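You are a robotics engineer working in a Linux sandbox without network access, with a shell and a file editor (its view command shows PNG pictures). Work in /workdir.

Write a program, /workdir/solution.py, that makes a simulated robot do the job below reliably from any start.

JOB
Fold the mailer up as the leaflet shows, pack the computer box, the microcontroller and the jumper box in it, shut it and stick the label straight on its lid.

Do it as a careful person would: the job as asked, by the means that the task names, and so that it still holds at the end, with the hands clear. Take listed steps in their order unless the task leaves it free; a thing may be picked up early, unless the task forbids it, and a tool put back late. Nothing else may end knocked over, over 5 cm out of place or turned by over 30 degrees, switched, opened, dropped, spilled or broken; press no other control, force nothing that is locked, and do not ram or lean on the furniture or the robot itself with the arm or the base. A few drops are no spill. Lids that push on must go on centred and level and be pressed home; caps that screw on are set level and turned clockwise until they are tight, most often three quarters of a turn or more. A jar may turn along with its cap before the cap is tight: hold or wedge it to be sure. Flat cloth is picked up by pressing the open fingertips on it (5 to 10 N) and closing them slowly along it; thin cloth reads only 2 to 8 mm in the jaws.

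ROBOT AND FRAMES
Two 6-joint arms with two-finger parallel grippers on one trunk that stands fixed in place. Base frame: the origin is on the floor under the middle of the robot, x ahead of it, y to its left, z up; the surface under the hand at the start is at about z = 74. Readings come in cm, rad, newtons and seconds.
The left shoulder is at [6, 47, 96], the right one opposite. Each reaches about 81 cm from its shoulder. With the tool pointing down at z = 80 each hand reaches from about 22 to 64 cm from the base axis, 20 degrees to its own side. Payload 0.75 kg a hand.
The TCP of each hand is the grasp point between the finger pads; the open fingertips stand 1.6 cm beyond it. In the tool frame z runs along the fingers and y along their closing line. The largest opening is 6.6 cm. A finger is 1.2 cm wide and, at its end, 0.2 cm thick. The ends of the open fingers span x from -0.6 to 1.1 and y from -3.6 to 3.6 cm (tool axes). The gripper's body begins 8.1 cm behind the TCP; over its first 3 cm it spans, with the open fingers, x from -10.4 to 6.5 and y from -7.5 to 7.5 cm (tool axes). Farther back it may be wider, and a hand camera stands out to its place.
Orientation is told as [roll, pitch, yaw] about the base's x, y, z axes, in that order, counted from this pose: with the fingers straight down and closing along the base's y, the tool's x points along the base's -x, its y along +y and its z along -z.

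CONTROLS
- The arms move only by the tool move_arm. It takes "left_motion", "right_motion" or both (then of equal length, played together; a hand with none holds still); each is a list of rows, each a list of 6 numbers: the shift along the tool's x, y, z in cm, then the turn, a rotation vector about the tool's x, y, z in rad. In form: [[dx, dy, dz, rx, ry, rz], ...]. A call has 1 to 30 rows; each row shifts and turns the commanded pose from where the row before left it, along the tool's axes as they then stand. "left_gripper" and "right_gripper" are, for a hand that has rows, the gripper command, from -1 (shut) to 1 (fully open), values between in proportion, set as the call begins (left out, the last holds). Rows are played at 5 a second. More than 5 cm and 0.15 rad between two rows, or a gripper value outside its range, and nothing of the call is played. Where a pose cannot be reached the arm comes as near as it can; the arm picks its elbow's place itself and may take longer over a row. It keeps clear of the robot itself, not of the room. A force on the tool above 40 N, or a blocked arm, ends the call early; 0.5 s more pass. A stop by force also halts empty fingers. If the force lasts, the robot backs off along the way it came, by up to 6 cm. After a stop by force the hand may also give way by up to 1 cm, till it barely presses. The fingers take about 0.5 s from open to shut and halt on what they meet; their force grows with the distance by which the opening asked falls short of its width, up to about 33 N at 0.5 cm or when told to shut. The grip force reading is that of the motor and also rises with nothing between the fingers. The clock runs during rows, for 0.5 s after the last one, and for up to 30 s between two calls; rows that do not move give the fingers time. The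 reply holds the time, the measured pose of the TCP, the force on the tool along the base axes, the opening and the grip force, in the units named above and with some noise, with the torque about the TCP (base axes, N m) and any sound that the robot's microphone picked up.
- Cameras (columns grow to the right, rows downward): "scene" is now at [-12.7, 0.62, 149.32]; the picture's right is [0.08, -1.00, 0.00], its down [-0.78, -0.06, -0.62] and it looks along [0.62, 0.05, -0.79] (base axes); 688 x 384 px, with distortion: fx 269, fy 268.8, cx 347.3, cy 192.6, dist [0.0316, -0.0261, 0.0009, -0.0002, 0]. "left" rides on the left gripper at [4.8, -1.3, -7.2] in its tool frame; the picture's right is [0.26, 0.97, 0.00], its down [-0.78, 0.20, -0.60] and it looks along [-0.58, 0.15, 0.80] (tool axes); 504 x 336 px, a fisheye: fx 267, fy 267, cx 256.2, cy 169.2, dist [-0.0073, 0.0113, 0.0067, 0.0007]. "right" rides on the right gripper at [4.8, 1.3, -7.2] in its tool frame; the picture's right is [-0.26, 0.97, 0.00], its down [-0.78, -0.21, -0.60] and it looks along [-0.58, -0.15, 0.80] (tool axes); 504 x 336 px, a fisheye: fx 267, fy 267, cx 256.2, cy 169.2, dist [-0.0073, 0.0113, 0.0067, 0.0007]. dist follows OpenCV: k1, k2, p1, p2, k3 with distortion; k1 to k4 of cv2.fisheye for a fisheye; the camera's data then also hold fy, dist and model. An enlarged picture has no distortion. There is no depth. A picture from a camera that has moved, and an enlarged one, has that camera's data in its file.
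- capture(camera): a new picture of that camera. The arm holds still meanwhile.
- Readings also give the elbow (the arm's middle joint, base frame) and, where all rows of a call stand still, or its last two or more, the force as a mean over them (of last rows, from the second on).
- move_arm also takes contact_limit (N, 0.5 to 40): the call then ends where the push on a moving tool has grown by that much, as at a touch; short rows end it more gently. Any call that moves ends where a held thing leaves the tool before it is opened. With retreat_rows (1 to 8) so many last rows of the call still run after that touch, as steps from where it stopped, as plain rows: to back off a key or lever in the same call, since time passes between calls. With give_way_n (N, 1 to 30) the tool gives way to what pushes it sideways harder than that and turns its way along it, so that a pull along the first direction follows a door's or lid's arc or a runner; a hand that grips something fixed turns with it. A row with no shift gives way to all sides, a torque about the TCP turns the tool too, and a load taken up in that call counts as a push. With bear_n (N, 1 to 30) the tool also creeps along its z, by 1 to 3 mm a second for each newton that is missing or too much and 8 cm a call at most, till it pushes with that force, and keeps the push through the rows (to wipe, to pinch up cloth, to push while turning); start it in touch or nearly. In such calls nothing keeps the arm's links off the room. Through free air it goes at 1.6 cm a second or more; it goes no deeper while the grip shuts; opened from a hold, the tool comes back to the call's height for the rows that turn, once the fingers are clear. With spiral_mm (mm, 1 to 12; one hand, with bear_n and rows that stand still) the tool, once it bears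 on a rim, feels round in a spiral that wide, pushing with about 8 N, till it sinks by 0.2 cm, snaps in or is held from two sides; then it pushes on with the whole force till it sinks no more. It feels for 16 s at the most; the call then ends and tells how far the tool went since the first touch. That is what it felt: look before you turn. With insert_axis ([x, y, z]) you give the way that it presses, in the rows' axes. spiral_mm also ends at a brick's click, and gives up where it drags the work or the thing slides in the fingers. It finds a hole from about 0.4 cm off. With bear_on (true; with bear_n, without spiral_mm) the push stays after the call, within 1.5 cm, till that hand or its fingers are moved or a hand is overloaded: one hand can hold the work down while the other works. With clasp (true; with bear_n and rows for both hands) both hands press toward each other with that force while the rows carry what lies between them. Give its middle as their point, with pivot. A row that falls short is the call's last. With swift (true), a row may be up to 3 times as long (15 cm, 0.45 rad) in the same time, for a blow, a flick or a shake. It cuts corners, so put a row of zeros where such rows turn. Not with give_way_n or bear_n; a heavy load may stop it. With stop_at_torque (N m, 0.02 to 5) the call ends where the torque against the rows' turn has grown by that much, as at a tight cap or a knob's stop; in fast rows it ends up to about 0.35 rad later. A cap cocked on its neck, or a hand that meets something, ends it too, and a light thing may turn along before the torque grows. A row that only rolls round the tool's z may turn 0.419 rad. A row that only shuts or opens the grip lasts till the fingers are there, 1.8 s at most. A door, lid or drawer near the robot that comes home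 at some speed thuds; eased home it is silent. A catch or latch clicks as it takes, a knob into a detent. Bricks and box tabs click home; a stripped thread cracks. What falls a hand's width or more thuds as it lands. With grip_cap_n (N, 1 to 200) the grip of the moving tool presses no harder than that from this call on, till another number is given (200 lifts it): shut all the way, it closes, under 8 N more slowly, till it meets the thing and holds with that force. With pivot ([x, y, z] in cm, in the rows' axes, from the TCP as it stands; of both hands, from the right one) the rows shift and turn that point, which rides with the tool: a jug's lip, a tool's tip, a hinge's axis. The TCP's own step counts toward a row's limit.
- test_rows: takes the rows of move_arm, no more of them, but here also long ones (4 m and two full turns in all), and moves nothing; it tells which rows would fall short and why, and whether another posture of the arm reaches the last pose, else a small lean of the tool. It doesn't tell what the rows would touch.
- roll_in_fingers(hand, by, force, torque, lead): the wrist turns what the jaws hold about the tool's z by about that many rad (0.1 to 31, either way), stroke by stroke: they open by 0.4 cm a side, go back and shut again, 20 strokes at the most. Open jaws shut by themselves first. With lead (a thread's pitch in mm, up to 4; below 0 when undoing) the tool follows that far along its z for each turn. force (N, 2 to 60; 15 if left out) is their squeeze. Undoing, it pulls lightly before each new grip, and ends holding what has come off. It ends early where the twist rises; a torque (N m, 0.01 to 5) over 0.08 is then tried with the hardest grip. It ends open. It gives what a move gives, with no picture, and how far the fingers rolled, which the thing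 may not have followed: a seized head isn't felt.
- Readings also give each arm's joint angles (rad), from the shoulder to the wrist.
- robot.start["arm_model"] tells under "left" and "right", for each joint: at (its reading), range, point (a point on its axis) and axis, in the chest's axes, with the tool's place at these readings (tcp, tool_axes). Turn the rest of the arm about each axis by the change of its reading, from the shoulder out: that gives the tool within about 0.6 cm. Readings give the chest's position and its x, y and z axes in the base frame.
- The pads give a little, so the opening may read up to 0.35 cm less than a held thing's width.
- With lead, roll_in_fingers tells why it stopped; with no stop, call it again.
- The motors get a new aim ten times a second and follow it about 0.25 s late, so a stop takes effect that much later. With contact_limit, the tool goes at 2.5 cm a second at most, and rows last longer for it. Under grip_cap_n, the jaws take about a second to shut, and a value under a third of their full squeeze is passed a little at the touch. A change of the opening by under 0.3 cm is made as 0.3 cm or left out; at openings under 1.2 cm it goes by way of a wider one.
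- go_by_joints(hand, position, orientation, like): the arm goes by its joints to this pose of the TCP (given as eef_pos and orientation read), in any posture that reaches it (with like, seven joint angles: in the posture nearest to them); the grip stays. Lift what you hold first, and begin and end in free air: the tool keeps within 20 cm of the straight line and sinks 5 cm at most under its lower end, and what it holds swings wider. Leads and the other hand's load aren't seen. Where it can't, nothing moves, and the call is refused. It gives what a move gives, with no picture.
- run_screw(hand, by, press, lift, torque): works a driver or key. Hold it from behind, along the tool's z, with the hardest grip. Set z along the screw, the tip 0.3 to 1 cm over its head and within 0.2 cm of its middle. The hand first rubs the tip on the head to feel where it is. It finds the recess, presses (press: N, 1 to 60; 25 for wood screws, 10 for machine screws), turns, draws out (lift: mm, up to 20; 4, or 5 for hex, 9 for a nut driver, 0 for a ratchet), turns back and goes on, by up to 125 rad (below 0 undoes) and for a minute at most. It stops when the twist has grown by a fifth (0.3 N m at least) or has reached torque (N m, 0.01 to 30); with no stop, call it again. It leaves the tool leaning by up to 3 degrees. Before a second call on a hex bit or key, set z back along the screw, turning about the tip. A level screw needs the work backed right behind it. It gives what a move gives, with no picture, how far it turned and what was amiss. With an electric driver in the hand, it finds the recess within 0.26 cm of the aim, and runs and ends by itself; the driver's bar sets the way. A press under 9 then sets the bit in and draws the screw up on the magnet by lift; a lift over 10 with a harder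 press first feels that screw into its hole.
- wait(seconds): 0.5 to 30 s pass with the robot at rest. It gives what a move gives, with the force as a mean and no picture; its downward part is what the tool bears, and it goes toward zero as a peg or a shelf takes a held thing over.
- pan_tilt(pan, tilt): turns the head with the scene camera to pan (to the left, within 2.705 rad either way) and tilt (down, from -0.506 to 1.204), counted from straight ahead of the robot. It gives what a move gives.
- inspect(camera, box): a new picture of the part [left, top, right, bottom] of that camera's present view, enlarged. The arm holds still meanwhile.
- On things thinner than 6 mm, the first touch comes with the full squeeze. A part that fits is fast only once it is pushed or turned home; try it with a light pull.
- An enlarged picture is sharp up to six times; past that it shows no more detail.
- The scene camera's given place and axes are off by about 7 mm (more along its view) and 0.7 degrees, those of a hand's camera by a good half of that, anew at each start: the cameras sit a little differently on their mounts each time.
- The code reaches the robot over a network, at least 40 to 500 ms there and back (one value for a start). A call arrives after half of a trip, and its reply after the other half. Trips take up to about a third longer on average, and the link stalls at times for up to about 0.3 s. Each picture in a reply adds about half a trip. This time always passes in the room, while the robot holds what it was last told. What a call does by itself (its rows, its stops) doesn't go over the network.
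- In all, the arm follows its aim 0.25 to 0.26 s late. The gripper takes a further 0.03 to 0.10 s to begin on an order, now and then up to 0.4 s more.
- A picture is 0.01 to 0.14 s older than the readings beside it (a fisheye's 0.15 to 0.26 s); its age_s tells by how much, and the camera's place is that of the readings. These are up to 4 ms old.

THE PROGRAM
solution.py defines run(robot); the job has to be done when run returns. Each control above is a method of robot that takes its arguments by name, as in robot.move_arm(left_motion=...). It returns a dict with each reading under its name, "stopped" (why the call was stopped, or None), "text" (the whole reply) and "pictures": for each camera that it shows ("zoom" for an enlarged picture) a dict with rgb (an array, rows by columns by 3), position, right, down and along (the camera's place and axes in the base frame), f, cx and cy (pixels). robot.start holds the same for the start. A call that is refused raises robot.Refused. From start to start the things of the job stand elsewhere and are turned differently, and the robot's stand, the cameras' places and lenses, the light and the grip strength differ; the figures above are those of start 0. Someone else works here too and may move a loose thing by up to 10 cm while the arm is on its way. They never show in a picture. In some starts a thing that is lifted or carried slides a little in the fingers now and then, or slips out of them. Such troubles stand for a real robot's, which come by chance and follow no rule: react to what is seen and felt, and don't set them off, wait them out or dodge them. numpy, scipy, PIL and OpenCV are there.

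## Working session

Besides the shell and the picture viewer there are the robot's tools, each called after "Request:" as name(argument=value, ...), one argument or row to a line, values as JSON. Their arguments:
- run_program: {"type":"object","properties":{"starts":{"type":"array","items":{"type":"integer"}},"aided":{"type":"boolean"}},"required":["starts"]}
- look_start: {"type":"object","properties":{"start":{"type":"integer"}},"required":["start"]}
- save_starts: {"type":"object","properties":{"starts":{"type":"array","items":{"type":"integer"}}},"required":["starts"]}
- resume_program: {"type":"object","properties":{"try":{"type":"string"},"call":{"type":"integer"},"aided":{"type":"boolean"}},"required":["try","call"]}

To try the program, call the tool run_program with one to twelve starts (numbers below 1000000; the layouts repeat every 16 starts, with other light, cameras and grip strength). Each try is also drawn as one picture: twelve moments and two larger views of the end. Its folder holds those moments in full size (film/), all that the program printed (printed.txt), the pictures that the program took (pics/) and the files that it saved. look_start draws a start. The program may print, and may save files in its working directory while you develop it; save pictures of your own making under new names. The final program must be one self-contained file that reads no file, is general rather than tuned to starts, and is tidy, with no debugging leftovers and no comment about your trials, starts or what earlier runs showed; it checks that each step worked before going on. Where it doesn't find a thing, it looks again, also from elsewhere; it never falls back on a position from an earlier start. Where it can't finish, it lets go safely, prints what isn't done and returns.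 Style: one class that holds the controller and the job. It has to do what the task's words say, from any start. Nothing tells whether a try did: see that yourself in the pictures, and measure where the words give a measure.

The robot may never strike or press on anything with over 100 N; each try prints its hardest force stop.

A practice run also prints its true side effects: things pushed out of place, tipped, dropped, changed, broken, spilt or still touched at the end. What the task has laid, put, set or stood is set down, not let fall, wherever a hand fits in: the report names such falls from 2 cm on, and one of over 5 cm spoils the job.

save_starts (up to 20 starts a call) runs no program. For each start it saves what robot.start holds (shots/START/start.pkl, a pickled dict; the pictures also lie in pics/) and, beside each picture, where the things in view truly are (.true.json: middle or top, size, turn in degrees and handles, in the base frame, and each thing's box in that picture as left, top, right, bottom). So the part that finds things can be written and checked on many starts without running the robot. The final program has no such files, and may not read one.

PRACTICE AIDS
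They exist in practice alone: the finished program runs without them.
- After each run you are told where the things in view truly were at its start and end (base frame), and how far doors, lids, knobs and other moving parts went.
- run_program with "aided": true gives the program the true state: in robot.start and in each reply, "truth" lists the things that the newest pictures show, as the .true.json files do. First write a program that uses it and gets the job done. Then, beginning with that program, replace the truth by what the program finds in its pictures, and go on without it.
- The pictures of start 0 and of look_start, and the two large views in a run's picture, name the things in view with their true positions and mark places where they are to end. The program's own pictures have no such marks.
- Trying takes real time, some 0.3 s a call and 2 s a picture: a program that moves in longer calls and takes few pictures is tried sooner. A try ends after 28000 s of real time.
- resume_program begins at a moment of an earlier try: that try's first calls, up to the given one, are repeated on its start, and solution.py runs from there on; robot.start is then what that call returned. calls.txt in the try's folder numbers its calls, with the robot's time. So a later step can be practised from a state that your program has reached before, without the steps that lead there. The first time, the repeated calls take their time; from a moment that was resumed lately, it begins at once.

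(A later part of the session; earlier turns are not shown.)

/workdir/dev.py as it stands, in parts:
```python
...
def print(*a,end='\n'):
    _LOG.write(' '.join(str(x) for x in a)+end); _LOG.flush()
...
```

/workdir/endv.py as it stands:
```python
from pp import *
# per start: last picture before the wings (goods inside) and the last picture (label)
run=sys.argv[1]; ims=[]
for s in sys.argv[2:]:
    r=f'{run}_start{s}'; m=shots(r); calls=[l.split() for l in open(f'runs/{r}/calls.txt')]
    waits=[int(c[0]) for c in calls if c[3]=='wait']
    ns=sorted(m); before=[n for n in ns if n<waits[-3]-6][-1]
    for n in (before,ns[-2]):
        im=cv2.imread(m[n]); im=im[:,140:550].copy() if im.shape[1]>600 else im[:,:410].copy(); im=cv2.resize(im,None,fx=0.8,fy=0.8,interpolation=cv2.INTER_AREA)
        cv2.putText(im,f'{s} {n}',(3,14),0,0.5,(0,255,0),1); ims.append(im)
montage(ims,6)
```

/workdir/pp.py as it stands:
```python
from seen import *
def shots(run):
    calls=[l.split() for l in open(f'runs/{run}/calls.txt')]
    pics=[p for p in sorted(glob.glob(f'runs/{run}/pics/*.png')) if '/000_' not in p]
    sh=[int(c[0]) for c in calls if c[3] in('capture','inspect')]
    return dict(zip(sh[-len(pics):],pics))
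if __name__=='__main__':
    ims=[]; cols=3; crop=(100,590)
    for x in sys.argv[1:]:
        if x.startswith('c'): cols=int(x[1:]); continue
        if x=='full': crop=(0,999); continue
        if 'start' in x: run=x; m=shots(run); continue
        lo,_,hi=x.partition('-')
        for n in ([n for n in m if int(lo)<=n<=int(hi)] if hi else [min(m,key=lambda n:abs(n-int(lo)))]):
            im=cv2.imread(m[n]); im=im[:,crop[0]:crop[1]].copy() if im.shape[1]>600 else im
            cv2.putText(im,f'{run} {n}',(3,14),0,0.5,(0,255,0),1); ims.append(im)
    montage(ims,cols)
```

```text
truly, at the start (base frame, cm): mailer middle [29.5, -3.5, 74.1], turned -97.0 degrees; computer box middle [44.5, 16.0, 74.8], turned -68.0 degrees; mailer inside top [29.9, -3.5, 74.3], turned -97.0 degrees; microcontroller middle [28.0, -30.5, 74.8], turned -17.0 degrees; jumper box middle [59.0, 16.9, 74.8], turned -118.0 degrees; label middle [41.2, -26.2, 81.6], turned -89.0 degrees; label feeder middle [47.3, -26.2, 77.7], turned -89.0 degrees; mailer right inner wall middle [27.2, -22.3, 74.1], turned to 0.0 degrees (shut 90.0, open 0.0); mailer right wall top middle [27.6, -18.9, 74.1], turned to 0.0 degrees (shut 90.0, open 0.0); mailer right back ear middle [36.8, -15.5, 74.1], turned to 0.0 degrees (shut 90.0, open 0.0); mailer right outer wall middle [28.0, -15.4, 74.1], turned to -0.0 degrees (shut 90.0, open 0.0); mailer right lid wing middle [45.6, -15.7, 74.1], turned to 0.0 degrees (shut 90.0, open 0.0); mailer right front ear middle [19.6, -13.3, 74.1], turned to -0.0 degrees (shut 90.0, open 0.0); scorched cell middle [47.0, -40.0, 75.9], turned -90.0 degrees; red thumb nut middle [37.5, -47.8, 79.3], turned -90.0 degrees; mailer back wall middle [38.3, -4.6, 74.1],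 turned to -0.0 degrees (shut 90.0, open 0.0)
truly, at the end (base frame, cm): mailer middle [33.0, 0.3, 74.1], turned -96.0 degrees; label middle [32.4, -1.5, 80.4], turned -97.0 degrees; white frame sheet middle [33.5, 32.0, 75.4], turned -92.0 degrees; sheet rest middle [39.0, 32.0, 74.6], turned -90.0 degrees; brown spacer sheet middle [44.5, 32.0, 75.4], turned -91.0 degrees; brass thumb nut middle [28.5, 44.2, 75.4], turned 90.0 degrees; label feeder middle [47.2, -26.1, 77.7], turned -90.0 degrees; red thumb nut middle [37.5, -47.8, 79.3], turned -90.0 degrees; mailer right wall top middle [32.1, -8.2, 80.5], turned to 81.6 degrees (shut 90.0, open 0.0); mailer left wall top middle [33.9, 8.8, 80.4], turned to 92.2 degrees (shut 90.0, open 0.0); brass thumb nut middle [28.5, 48.4, 75.4], turned 90.0 degrees; mailer right outer wall middle [32.0, -8.5, 77.3], turned to 89.6 degrees (shut 90.0, open 0.0); mailer left outer wall middle [33.9, 9.1, 77.3], turned to 89.6 degrees (shut 90.0, open 0.0); mailer left front ear middle [30.7, 9.1, 77.2], turned to 89.5 degrees (shut 90.0, open 0.0); mailer right inner wall middle [32.1, -7.8, 77.5], turned to 97.7 degrees (shut 90.0, open 0.0); mailer right front ear middle [28.9, -7.8, 77.2], turned to 89.7 degrees (shut 90.0, open 0.0)
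truly, parts that move: mailer right inner wall turns from 90 (shut) to 0 (open) degrees: 0 at the start, 0 to 105.9 on the way, 97.7 at the end; mailer right wall top turns from 90 (shut) to 0 (open) degrees: 0 at the start, -0.3 to 99.9 on the way, 81.6 at the end; mailer right back ear turns from 90 (shut) to 0 (open) degrees: 0 at the start, -20.9 to 150.5 on the way, 89.5 at the end; mailer right outer wall turns from 90 (shut) to 0 (open) degrees: -0 at the start, -0.1 to 90.5 on the way, 89.6 at the end; mailer right lid wing turns from 90 (shut) to 0 (open) degrees: 0 at the start, -5.3 to 164.6 on the way, 98.2 at the end; mailer right front ear turns from 90 (shut) to 0 (open) degrees: -0 at the start, -23.6 to 159.1 on the way, 89.7 at the end; mailer back wall turns from 90 (shut) to 0 (open) degrees: -0 at the start, -0 to 108.9 on the way, 90.9 at the end; mailer left inner wall turns from 90 (shut) to 0 (open) degrees: 0 at the start, 0 to 105.2 on the way, 87.1 at the end
The job is done.

start 146: the program ran to its end; ended at 1266 s after 572 calls; force stops 0; side effects: none; picture: runs/099_start146/film.png
truly, at the start (base frame, cm): mailer middle [32.1, 2.5, 74.1], turned -82.0 degrees; computer box middle [44.6, 26.9, 74.8], turned -83.0 degrees; mailer inside top [32.5, 2.5, 74.3], turned -82.0 degrees; microcontroller middle [23.3, -20.9, 74.8], turned 33.0 degrees; jumper box middle [55.4, 31.6, 74.8], turned -22.0 degrees; label middle [42.2, -17.6, 81.6], turned -82.0 degrees; mailer left back ear middle [39.2, 14.5, 74.1], turned to 0.0 degrees (shut 90.0, open 0.0); mailer left wall top middle [30.0, 17.8, 74.1], turned to 0.0 degrees (shut 90.0, open 0.0); mailer left inner wall middle [29.5, 21.2, 74.1], turned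 to 0.0 degrees (shut 90.0, open 0.0); mailer left outer wall middle [30.5, 14.4, 74.1], turned to -0.0 degrees (shut 90.0, open 0.0); mailer left lid wing middle [48.0, 14.8, 74.1], turned to 0.0 degrees (shut 90.0, open 0.0); mailer right front ear middle [25.0, -9.6, 74.1], turned to -0.0 degrees (shut 90.0, open 0.0); mailer left front ear middle [22.0, 12.2, 74.1], turned to -0.0 degrees (shut 90.0, open 0.0); mailer back wall middle [40.8, 3.7, 74.1], turned to -0.0 degrees (shut 90.0, open 0.0); mailer right outer wall middle [33.7, -9.4, 74.1], turned to -0.0 degrees (shut 90.0, open 0.0); mailer right wall top middle [34.2, -12.9, 74.1], turned to 0.0 degrees (shut 90.0, open 0.0)
truly, at the end (base frame, cm): mailer middle [33.5, 9.6, 74.1], turned -96.0 degrees; label middle [33.2, 8.0, 80.4], turned -97.0 degrees; white frame sheet middle [33.5, 42.0, 75.4], turned -92.0 degrees; red thumb nut middle [37.5, -37.8, 79.3], turned -90.0 degrees; sheet rest middle [39.0, 42.0, 74.6], turned -90.0 degrees; mailer left wall top middle [34.3, 18.1, 80.5], turned to 89.5 degrees (shut 90.0, open 0.0); brown spacer sheet middle [44.5, 42.0, 75.4], turned -91.0 degrees; mailer left outer wall middle [34.4, 18.5, 77.3], turned to 89.6 degrees (shut 90.0, open 0.0); mailer left front ear middle [31.2, 18.4, 77.2], turned to 89.5 degrees (shut 90.0, open 0.0); mailer left inner wall middle [34.3, 17.7, 77.4], turned to 89.8 degrees (shut 90.0, open 0.0); mailer left lid wing middle [34.4, 17.1, 77.9], turned to 94.6 degrees (shut 90.0, open 0.0); scorched cell middle [47.0, -30.1, 75.9], turned -90.0 degrees; battery case lid middle [37.5, -44.0, 79.7], turned -90.0 degrees; label feeder middle [48.2, -16.7, 77.7], turned -82.0 degrees; battery case middle [37.5, -44.0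, 77.2], turned -90.0 degrees; brass thumb nut middle [28.5, 54.2, 75.4], turned 90.0 degrees
truly, parts that move: mailer left back ear turns from 90 (shut) to 0 (open) degrees: 0 at the start, -26.6 to 143.2 on the way, 89.5 at the end; mailer left wall top turns from 90 (shut) to 0 (open) degrees: 0 at the start, -0.2 to 99.6 on the way, 89.5 at the end; mailer left inner wall turns from 90 (shut) to 0 (open) degrees: 0 at the start, 0 to 108.2 on the way, 89.8 at the end; mailer left outer wall turns from 90 (shut) to 0 (open) degrees: -0 at the start, -0 to 90.5 on the way, 89.6 at the end; mailer left lid wing turns from 90 (shut) to 0 (open) degrees: 0 at the start, 0 to 159 on the way, 94.6 at the end; mailer right front ear turns from 90 (shut) to 0 (open) degrees: -0 at the start, -23.5 to 161.9 on the way, 89.5 at the end; mailer left front ear turns from 90 (shut) to 0 (open) degrees: -0 at the start, -26.9 to 155.8 on the way, 89.5 at the end; mailer back wall turns from 90 (shut) to 0 (open) degrees: -0 at the start, -0.1 to 108.2 on the way, 90.9 at the end
setback: the computer box is out of reach
setback: the computer box was not found
The job is done.

start 151: the program ran to its end; ended at 1076 s after 501 calls; force stops 0; side effects: none; picture: runs/099_start151/film.png
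truly, at the start (base frame, cm): mailer middle [30.6, 3.9, 74.1], turned -78.0 degrees; computer box middle [43.1, 26.5, 74.8], turned -76.0 degrees; mailer inside top [31.0, 4.0, 74.3], turned -78.0 degrees; microcontroller middle [32.8, -21.9, 74.8], turned 1.0 degrees; jumper box middle [54.9, 25.4, 74.8], turned -138.0 degrees; label middle [39.8, -16.7, 81.6], turned -95.0 degrees; mailer left back ear middle [36.8, 16.4, 74.1], turned to 0.0 degrees (shut 90.0, open 0.0); mailer left wall top middle [27.4, 19.0, 74.1], turned to 0.0 degrees (shut 90.0, open 0.0); mailer left inner wall middle [26.7, 22.4, 74.1], turned to 0.0 degrees (shut 90.0, open 0.0); mailer left outer wall middle [28.1, 15.6, 74.1], turned to -0.0 degrees (shut 90.0, open 0.0); mailer right outer wall middle [33.2, -7.9, 74.1], turned to -0.0 degrees (shut 90.0, open 0.0); mailer right wall top middle [33.9, -11.3, 74.1], turned to 0.0 degrees (shut 90.0, open 0.0); mailer left lid wing middle [45.6, 17.3, 74.1], turned to 0.0 degrees (shut 90.0, open 0.0); mailer right inner wall middle [34.6, -14.6, 74.1], turned to 0.0 degrees (shut 90.0, open 0.0); label feeder middle [45.9, -17.2, 77.7], turned -95.0 degrees; mailer right back ear middle [41.4, -5.1, 74.1], turned to 0.0 degrees (shut 90.0, open 0.0)
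truly, at the end (base frame, cm): mailer middle [33.7, 10.8, 74.1], turned -97.0 degrees; label middle [33.6, 9.0, 80.4], turned -98.0 degrees; white frame sheet middle [33.5, 42.0, 75.4], turned -92.0 degrees; red thumb nut middle [37.5, -37.8, 79.3], turned -90.0 degrees; mailer left wall top middle [34.8, 19.3, 80.5], turned to 88.4 degrees (shut 90.0, open 0.0); sheet rest middle [39.0, 42.0, 74.6], turned -90.0 degrees; mailer left front ear middle [31.6, 19.7, 77.2], turned to 89.5 degrees (shut 90.0, open 0.0); label feeder middle [45.9, -17.2, 77.7], turned -95.0 degrees; mailer left outer wall middle [34.8, 19.6, 77.3], turned to 89.6 degrees (shut 90.0, open 0.0); brown spacer sheet middle [44.5, 42.0, 75.4], turned -91.0 degrees; mailer left inner wall middle [34.7, 18.9, 77.4], turned to 90.9 degrees (shut 90.0, open 0.0); mailer left lid wing middle [34.8, 18.3, 77.9], turned to 93.7 degrees (shut 90.0, open 0.0); scorched cell middle [47.0, -30.1, 75.9], turned -90.0 degrees; battery case lid middle [37.5, -44.0, 79.7], turned -90.0 degrees; brass thumb nut middle [28.5, 54.2, 75.4], turned 90.0 degrees; battery case middle [37.5, -44.0, 77.2], turned -90.0 degrees
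truly, parts that move: mailer left back ear turns from 90 (shut) to 0 (open) degrees: 0 at the start, -28.9 to 142.5 on the way, 89.5 at the end; mailer left wall top turns from 90 (shut) to 0 (open) degrees: 0 at the start, -0.2 to 98.2 on the way, 88.4 at the end; mailer left inner wall turns from 90 (shut) to 0 (open) degrees: 0 at the start, 0 to 107.3 on the way, 90.9 at the end; mailer left outer wall turns from 90 (shut) to 0 (open) degrees: -0 at the start, -0 to 90.5 on the way, 89.6 at the end; mailer right outer wall turns from 90 (shut) to 0 (open) degrees: -0 at the start, -0.1 to 90.5 on the way, 89.6 at the end; mailer right wall top turns from 90 (shut) to 0 (open) degrees: 0 at the start, -0.2 to 99.4 on the way, 92.9 at the end; mailer left lid wing turns from 90 (shut) to 0 (open) degrees: 0 at the start, 0 to 157.6 on the way, 93.7 at the end; mailer right inner wall turns from 90 (shut) to 0 (open) degrees: 0 at the start, 0 to 109.5 on the way, 86.4 at the end
The job is done.
```

```bash
cd /workdir && cmp solution.py solution_099.py && cmp solution.py runs/099_start151/solution.py && echo same && python3 endv.py 099 129 131 132 134 136 138 139 140 142 144 146 151 && cp tmp/b.png tmp/ends.png; python3 - <<'E'
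from pp import *
ims=[]
for run,lo,hi in (('099_start134',395,425),('099_start129',560,600)):
    m=shots(run); ks=[n for n in m if n>=lo]; print(run,[(n,m[n].split('/')[-1]) for n in ks][:40])
E
tail -70 runs/099_start134/calls.txt | tr '\n' ';'; echo; tail -70 runs/099_start129/calls.txt | tr '\n' ';'
```

```text
same
099_start134 [(395, '444_zoom.png'), (396, '445_zoom.png'), (398, '447_scene.png'), (399, '448_zoom.png'), (402, '451_scene.png'), (403, '452_zoom.png'), (405, '454_left.png'), (409, '458_right.png'), (415, '464_zoom.png'), (416, '465_zoom.png'), (419, '468_scene.png'), (420, '469_zoom.png'), (423, '472_scene.png'), (424, '473_zoom.png'), (427, '476_left.png'), (430, '479_right.png'), (436, '485_zoom.png'), (437, '486_zoom.png'), (441, '490_scene.png'), (442, '491_zoom.png'), (445, '494_scene.png'), (446, '495_zoom.png'), (448, '497_left.png'), (451, '500_right.png')]
099_start129 [(562, '616_zoom.png'), (565, '619_zoom.png'), (574, '628_zoom.png'), (576, '630_scene.png'), (580, '634_scene.png'), (582, '636_left.png'), (585, '639_right.png'), (591, '645_zoom.png'), (594, '648_scene.png'), (597, '651_scene.png'), (599, '653_left.png'), (602, '656_right.png'), (608, '662_zoom.png'), (611, '665_scene.png'), (614, '668_scene.png'), (616, '670_left.png'), (619, '673_right.png')]
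387 796.9 s move_arm;388 798.0 s move_arm;389 799.5 s move_arm;390 800.7 s move_arm;391 804.1 s move_arm;392 805.2 s move_arm;393 806.7 s move_arm;394 808.1 s move_arm;395 808.3 s inspect;396 808.6 s inspect;397 810.0 s move_arm;398 810.1 s capture;399 810.4 s inspect;400 811.8 s move_arm;401 813.0 s move_arm;402 813.2 s capture;403 813.4 s inspect;404 819.2 s move_arm;405 819.4 s capture;406 825.2 s move_arm;407 831.0 s move_arm;408 832.0 s move_arm;409 832.1 s capture;410 838.0 s move_arm;411 839.4 s move_arm;412 840.7 s move_arm;413 842.1 s move_arm;414 843.4 s move_arm;415 843.5 s inspect;416 843.9 s inspect;417 845.2 s move_arm;418 846.5 s move_arm;419 846.7 s capture;420 846.9 s inspect;421 848.3 s move_arm;422 849.6 s move_arm;423 849.7 s capture;424 849.9 s inspect;425 855.8 s move_arm;426 856.8 s move_arm;427 857.0 s capture;428 862.8 s move_arm;429 868.5 s move_arm;430 868.7 s capture;431 874.5 s move_arm;432 876.0 s move_arm;433 877.2 s move_arm;434 878.7 s move_arm;435 880.0 s move_arm;436 880.1 s inspect;437 880.5 s inspect;438 881.9 s move_arm;439 882.9 s move_arm;440 884.2 s move_arm;441 884.3 s capture;442 884.6 s inspect;443 885.9 s move_arm;444 887.2 s move_arm;445 887.4 s capture;446 887.6 s inspect;447 893.4 s move_arm;448 893.6 s capture;449 899.4 s move_arm;450 905.1 s move_arm;451 905.3 s capture;452 911.2 s move_arm;453 912.6 s move_arm;454 913.9 s move_arm;455 915.3 s move_arm;456 916.6 s move_arm;
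555 1284.9 s move_arm;556 1286.1 s move_arm;557 1286.4 s capture;558 1289.1 s move_arm;559 1295.7 s move_arm;560 1298.9 s move_arm;561 1300.6 s move_arm;562 1300.9 s inspect;563 1305.0 s move_arm;564 1308.6 s move_arm;565 1308.9 s inspect;566 1310.5 s move_arm;567 1312.2 s move_arm;568 1313.5 s move_arm;569 1315.2 s move_arm;570 1316.7 s move_arm;571 1318.6 s move_arm;572 1320.0 s go_by_joints;573 1322.0 s move_arm;574 1322.2 s inspect;575 1323.9 s move_arm;576 1324.2 s capture;577 1326.0 s move_arm;578 1327.1 s move_arm;579 1328.5 s move_arm;580 1328.8 s capture;581 1334.8 s move_arm;582 1335.1 s capture;583 1341.1 s move_arm;584 1347.0 s move_arm;585 1347.3 s capture;586 1353.3 s move_arm;587 1354.9 s move_arm;588 1356.3 s move_arm;589 1357.9 s move_arm;590 1359.3 s move_arm;591 1359.5 s inspect;592 1361.4 s move_arm;593 1362.8 s move_arm;594 1363.1 s capture;595 1364.7 s move_arm;596 1366.1 s move_arm;597 1366.4 s capture;598 1372.4 s move_arm;599 1372.7 s capture;600 1378.7 s move_arm;601 1384.7 s move_arm;602 1385.0 s capture;603 1391.1 s move_arm;604 1392.6 s move_arm;605 1394.0 s move_arm;606 1395.6 s move_arm;607 1397.0 s move_arm;608 1397.3 s inspect;609 1399.0 s move_arm;610 1400.4 s move_arm;611 1400.7 s capture;612 1402.2 s move_arm;613 1403.6 s move_arm;614 1403.9 s capture;615 1409.9 s move_arm;616 1410.2 s capture;617 1416.5 s move_arm;618 1422.4 s move_arm;619 1422.7 s capture;620 1428.7 s move_arm;621 1430.3 s move_arm;622 1431.7 s move_arm;623 1433.2 s move_arm;624 1434.7 s move_arm;
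```

View /workdir/tmp/ends.png

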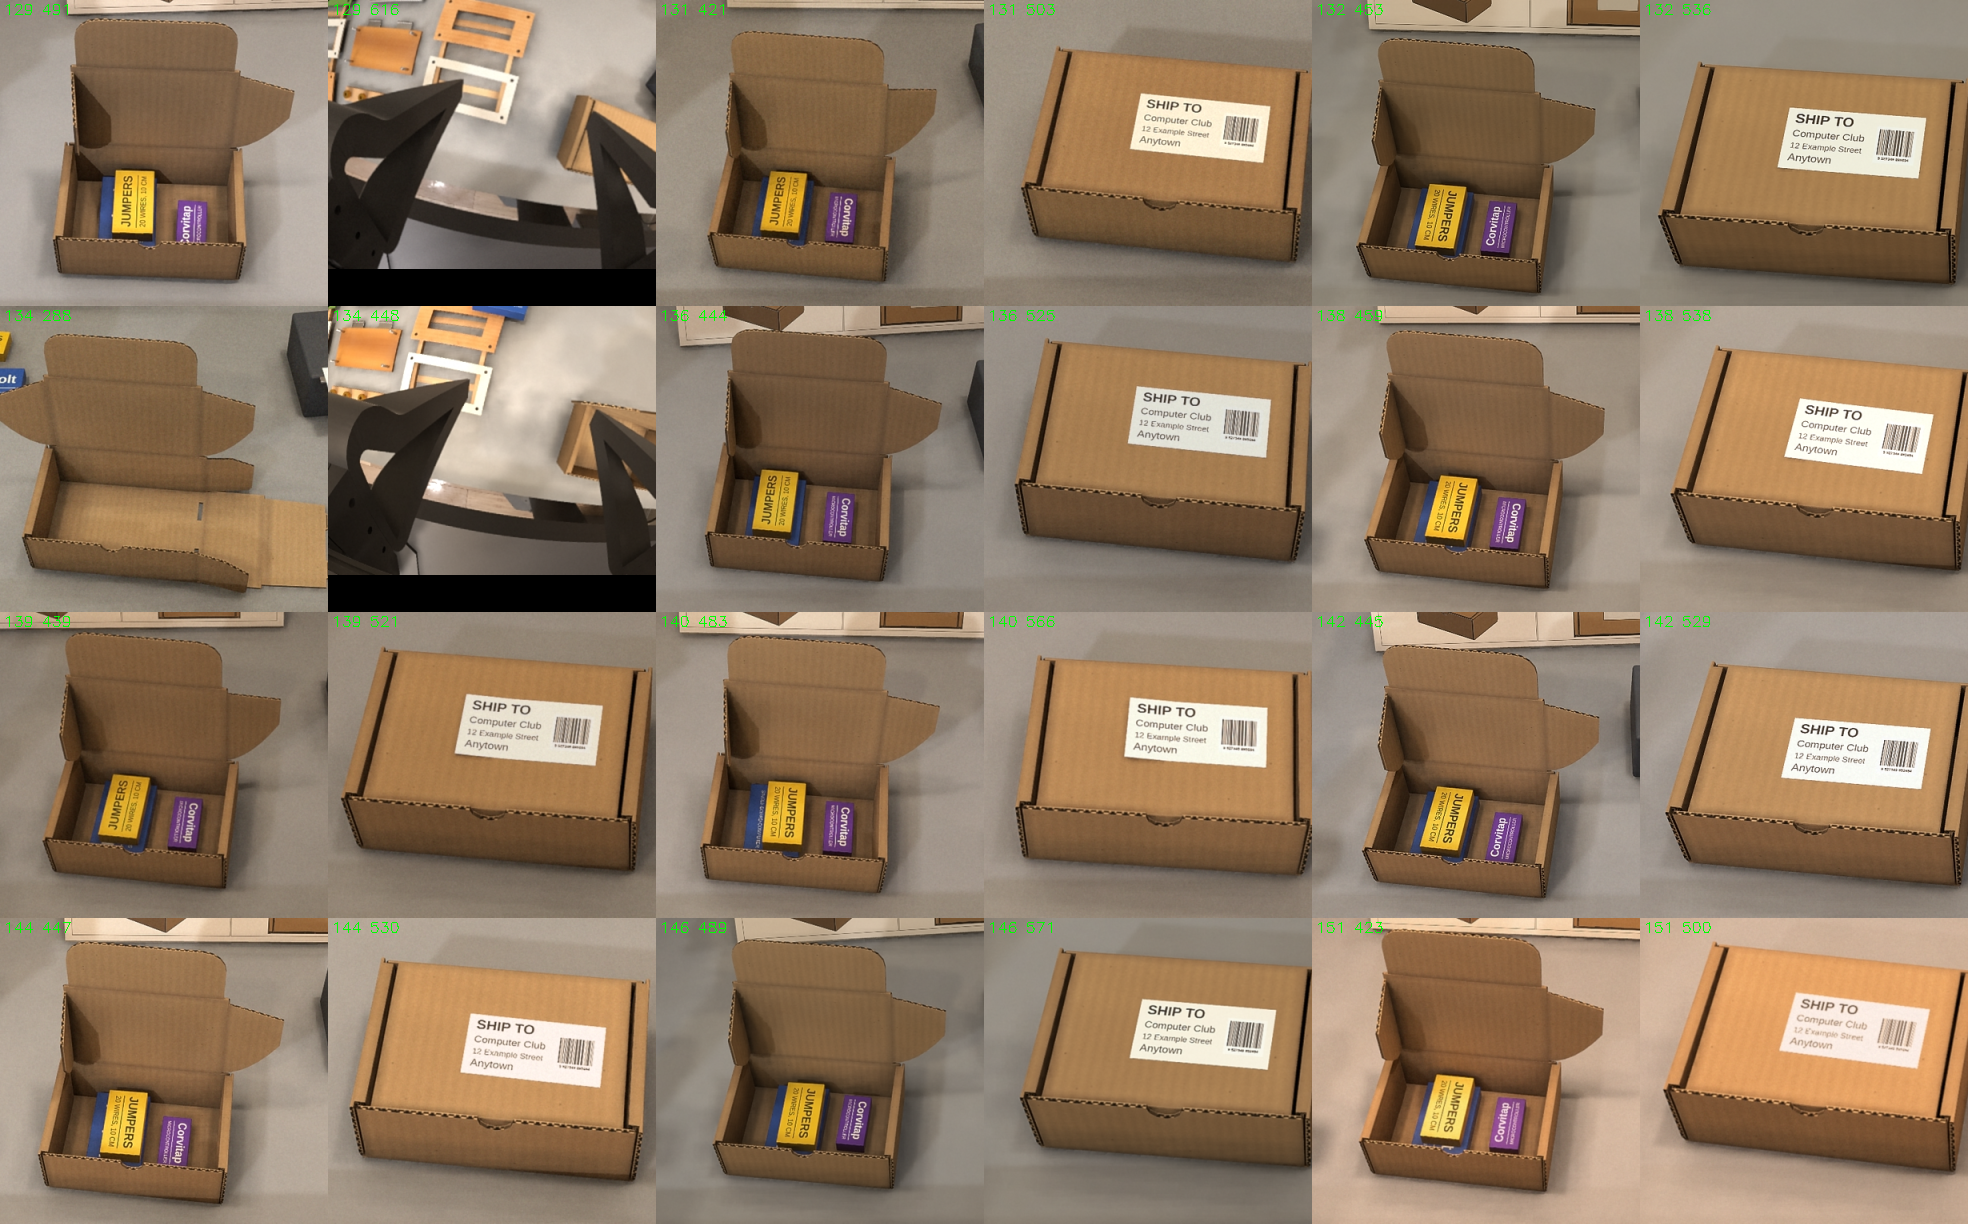

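```bash
cd /workdir && cmp solution.py solution_099.py && echo same && python3 -m py_compile solution.py && echo compiles
```

```text
same
compiles
```

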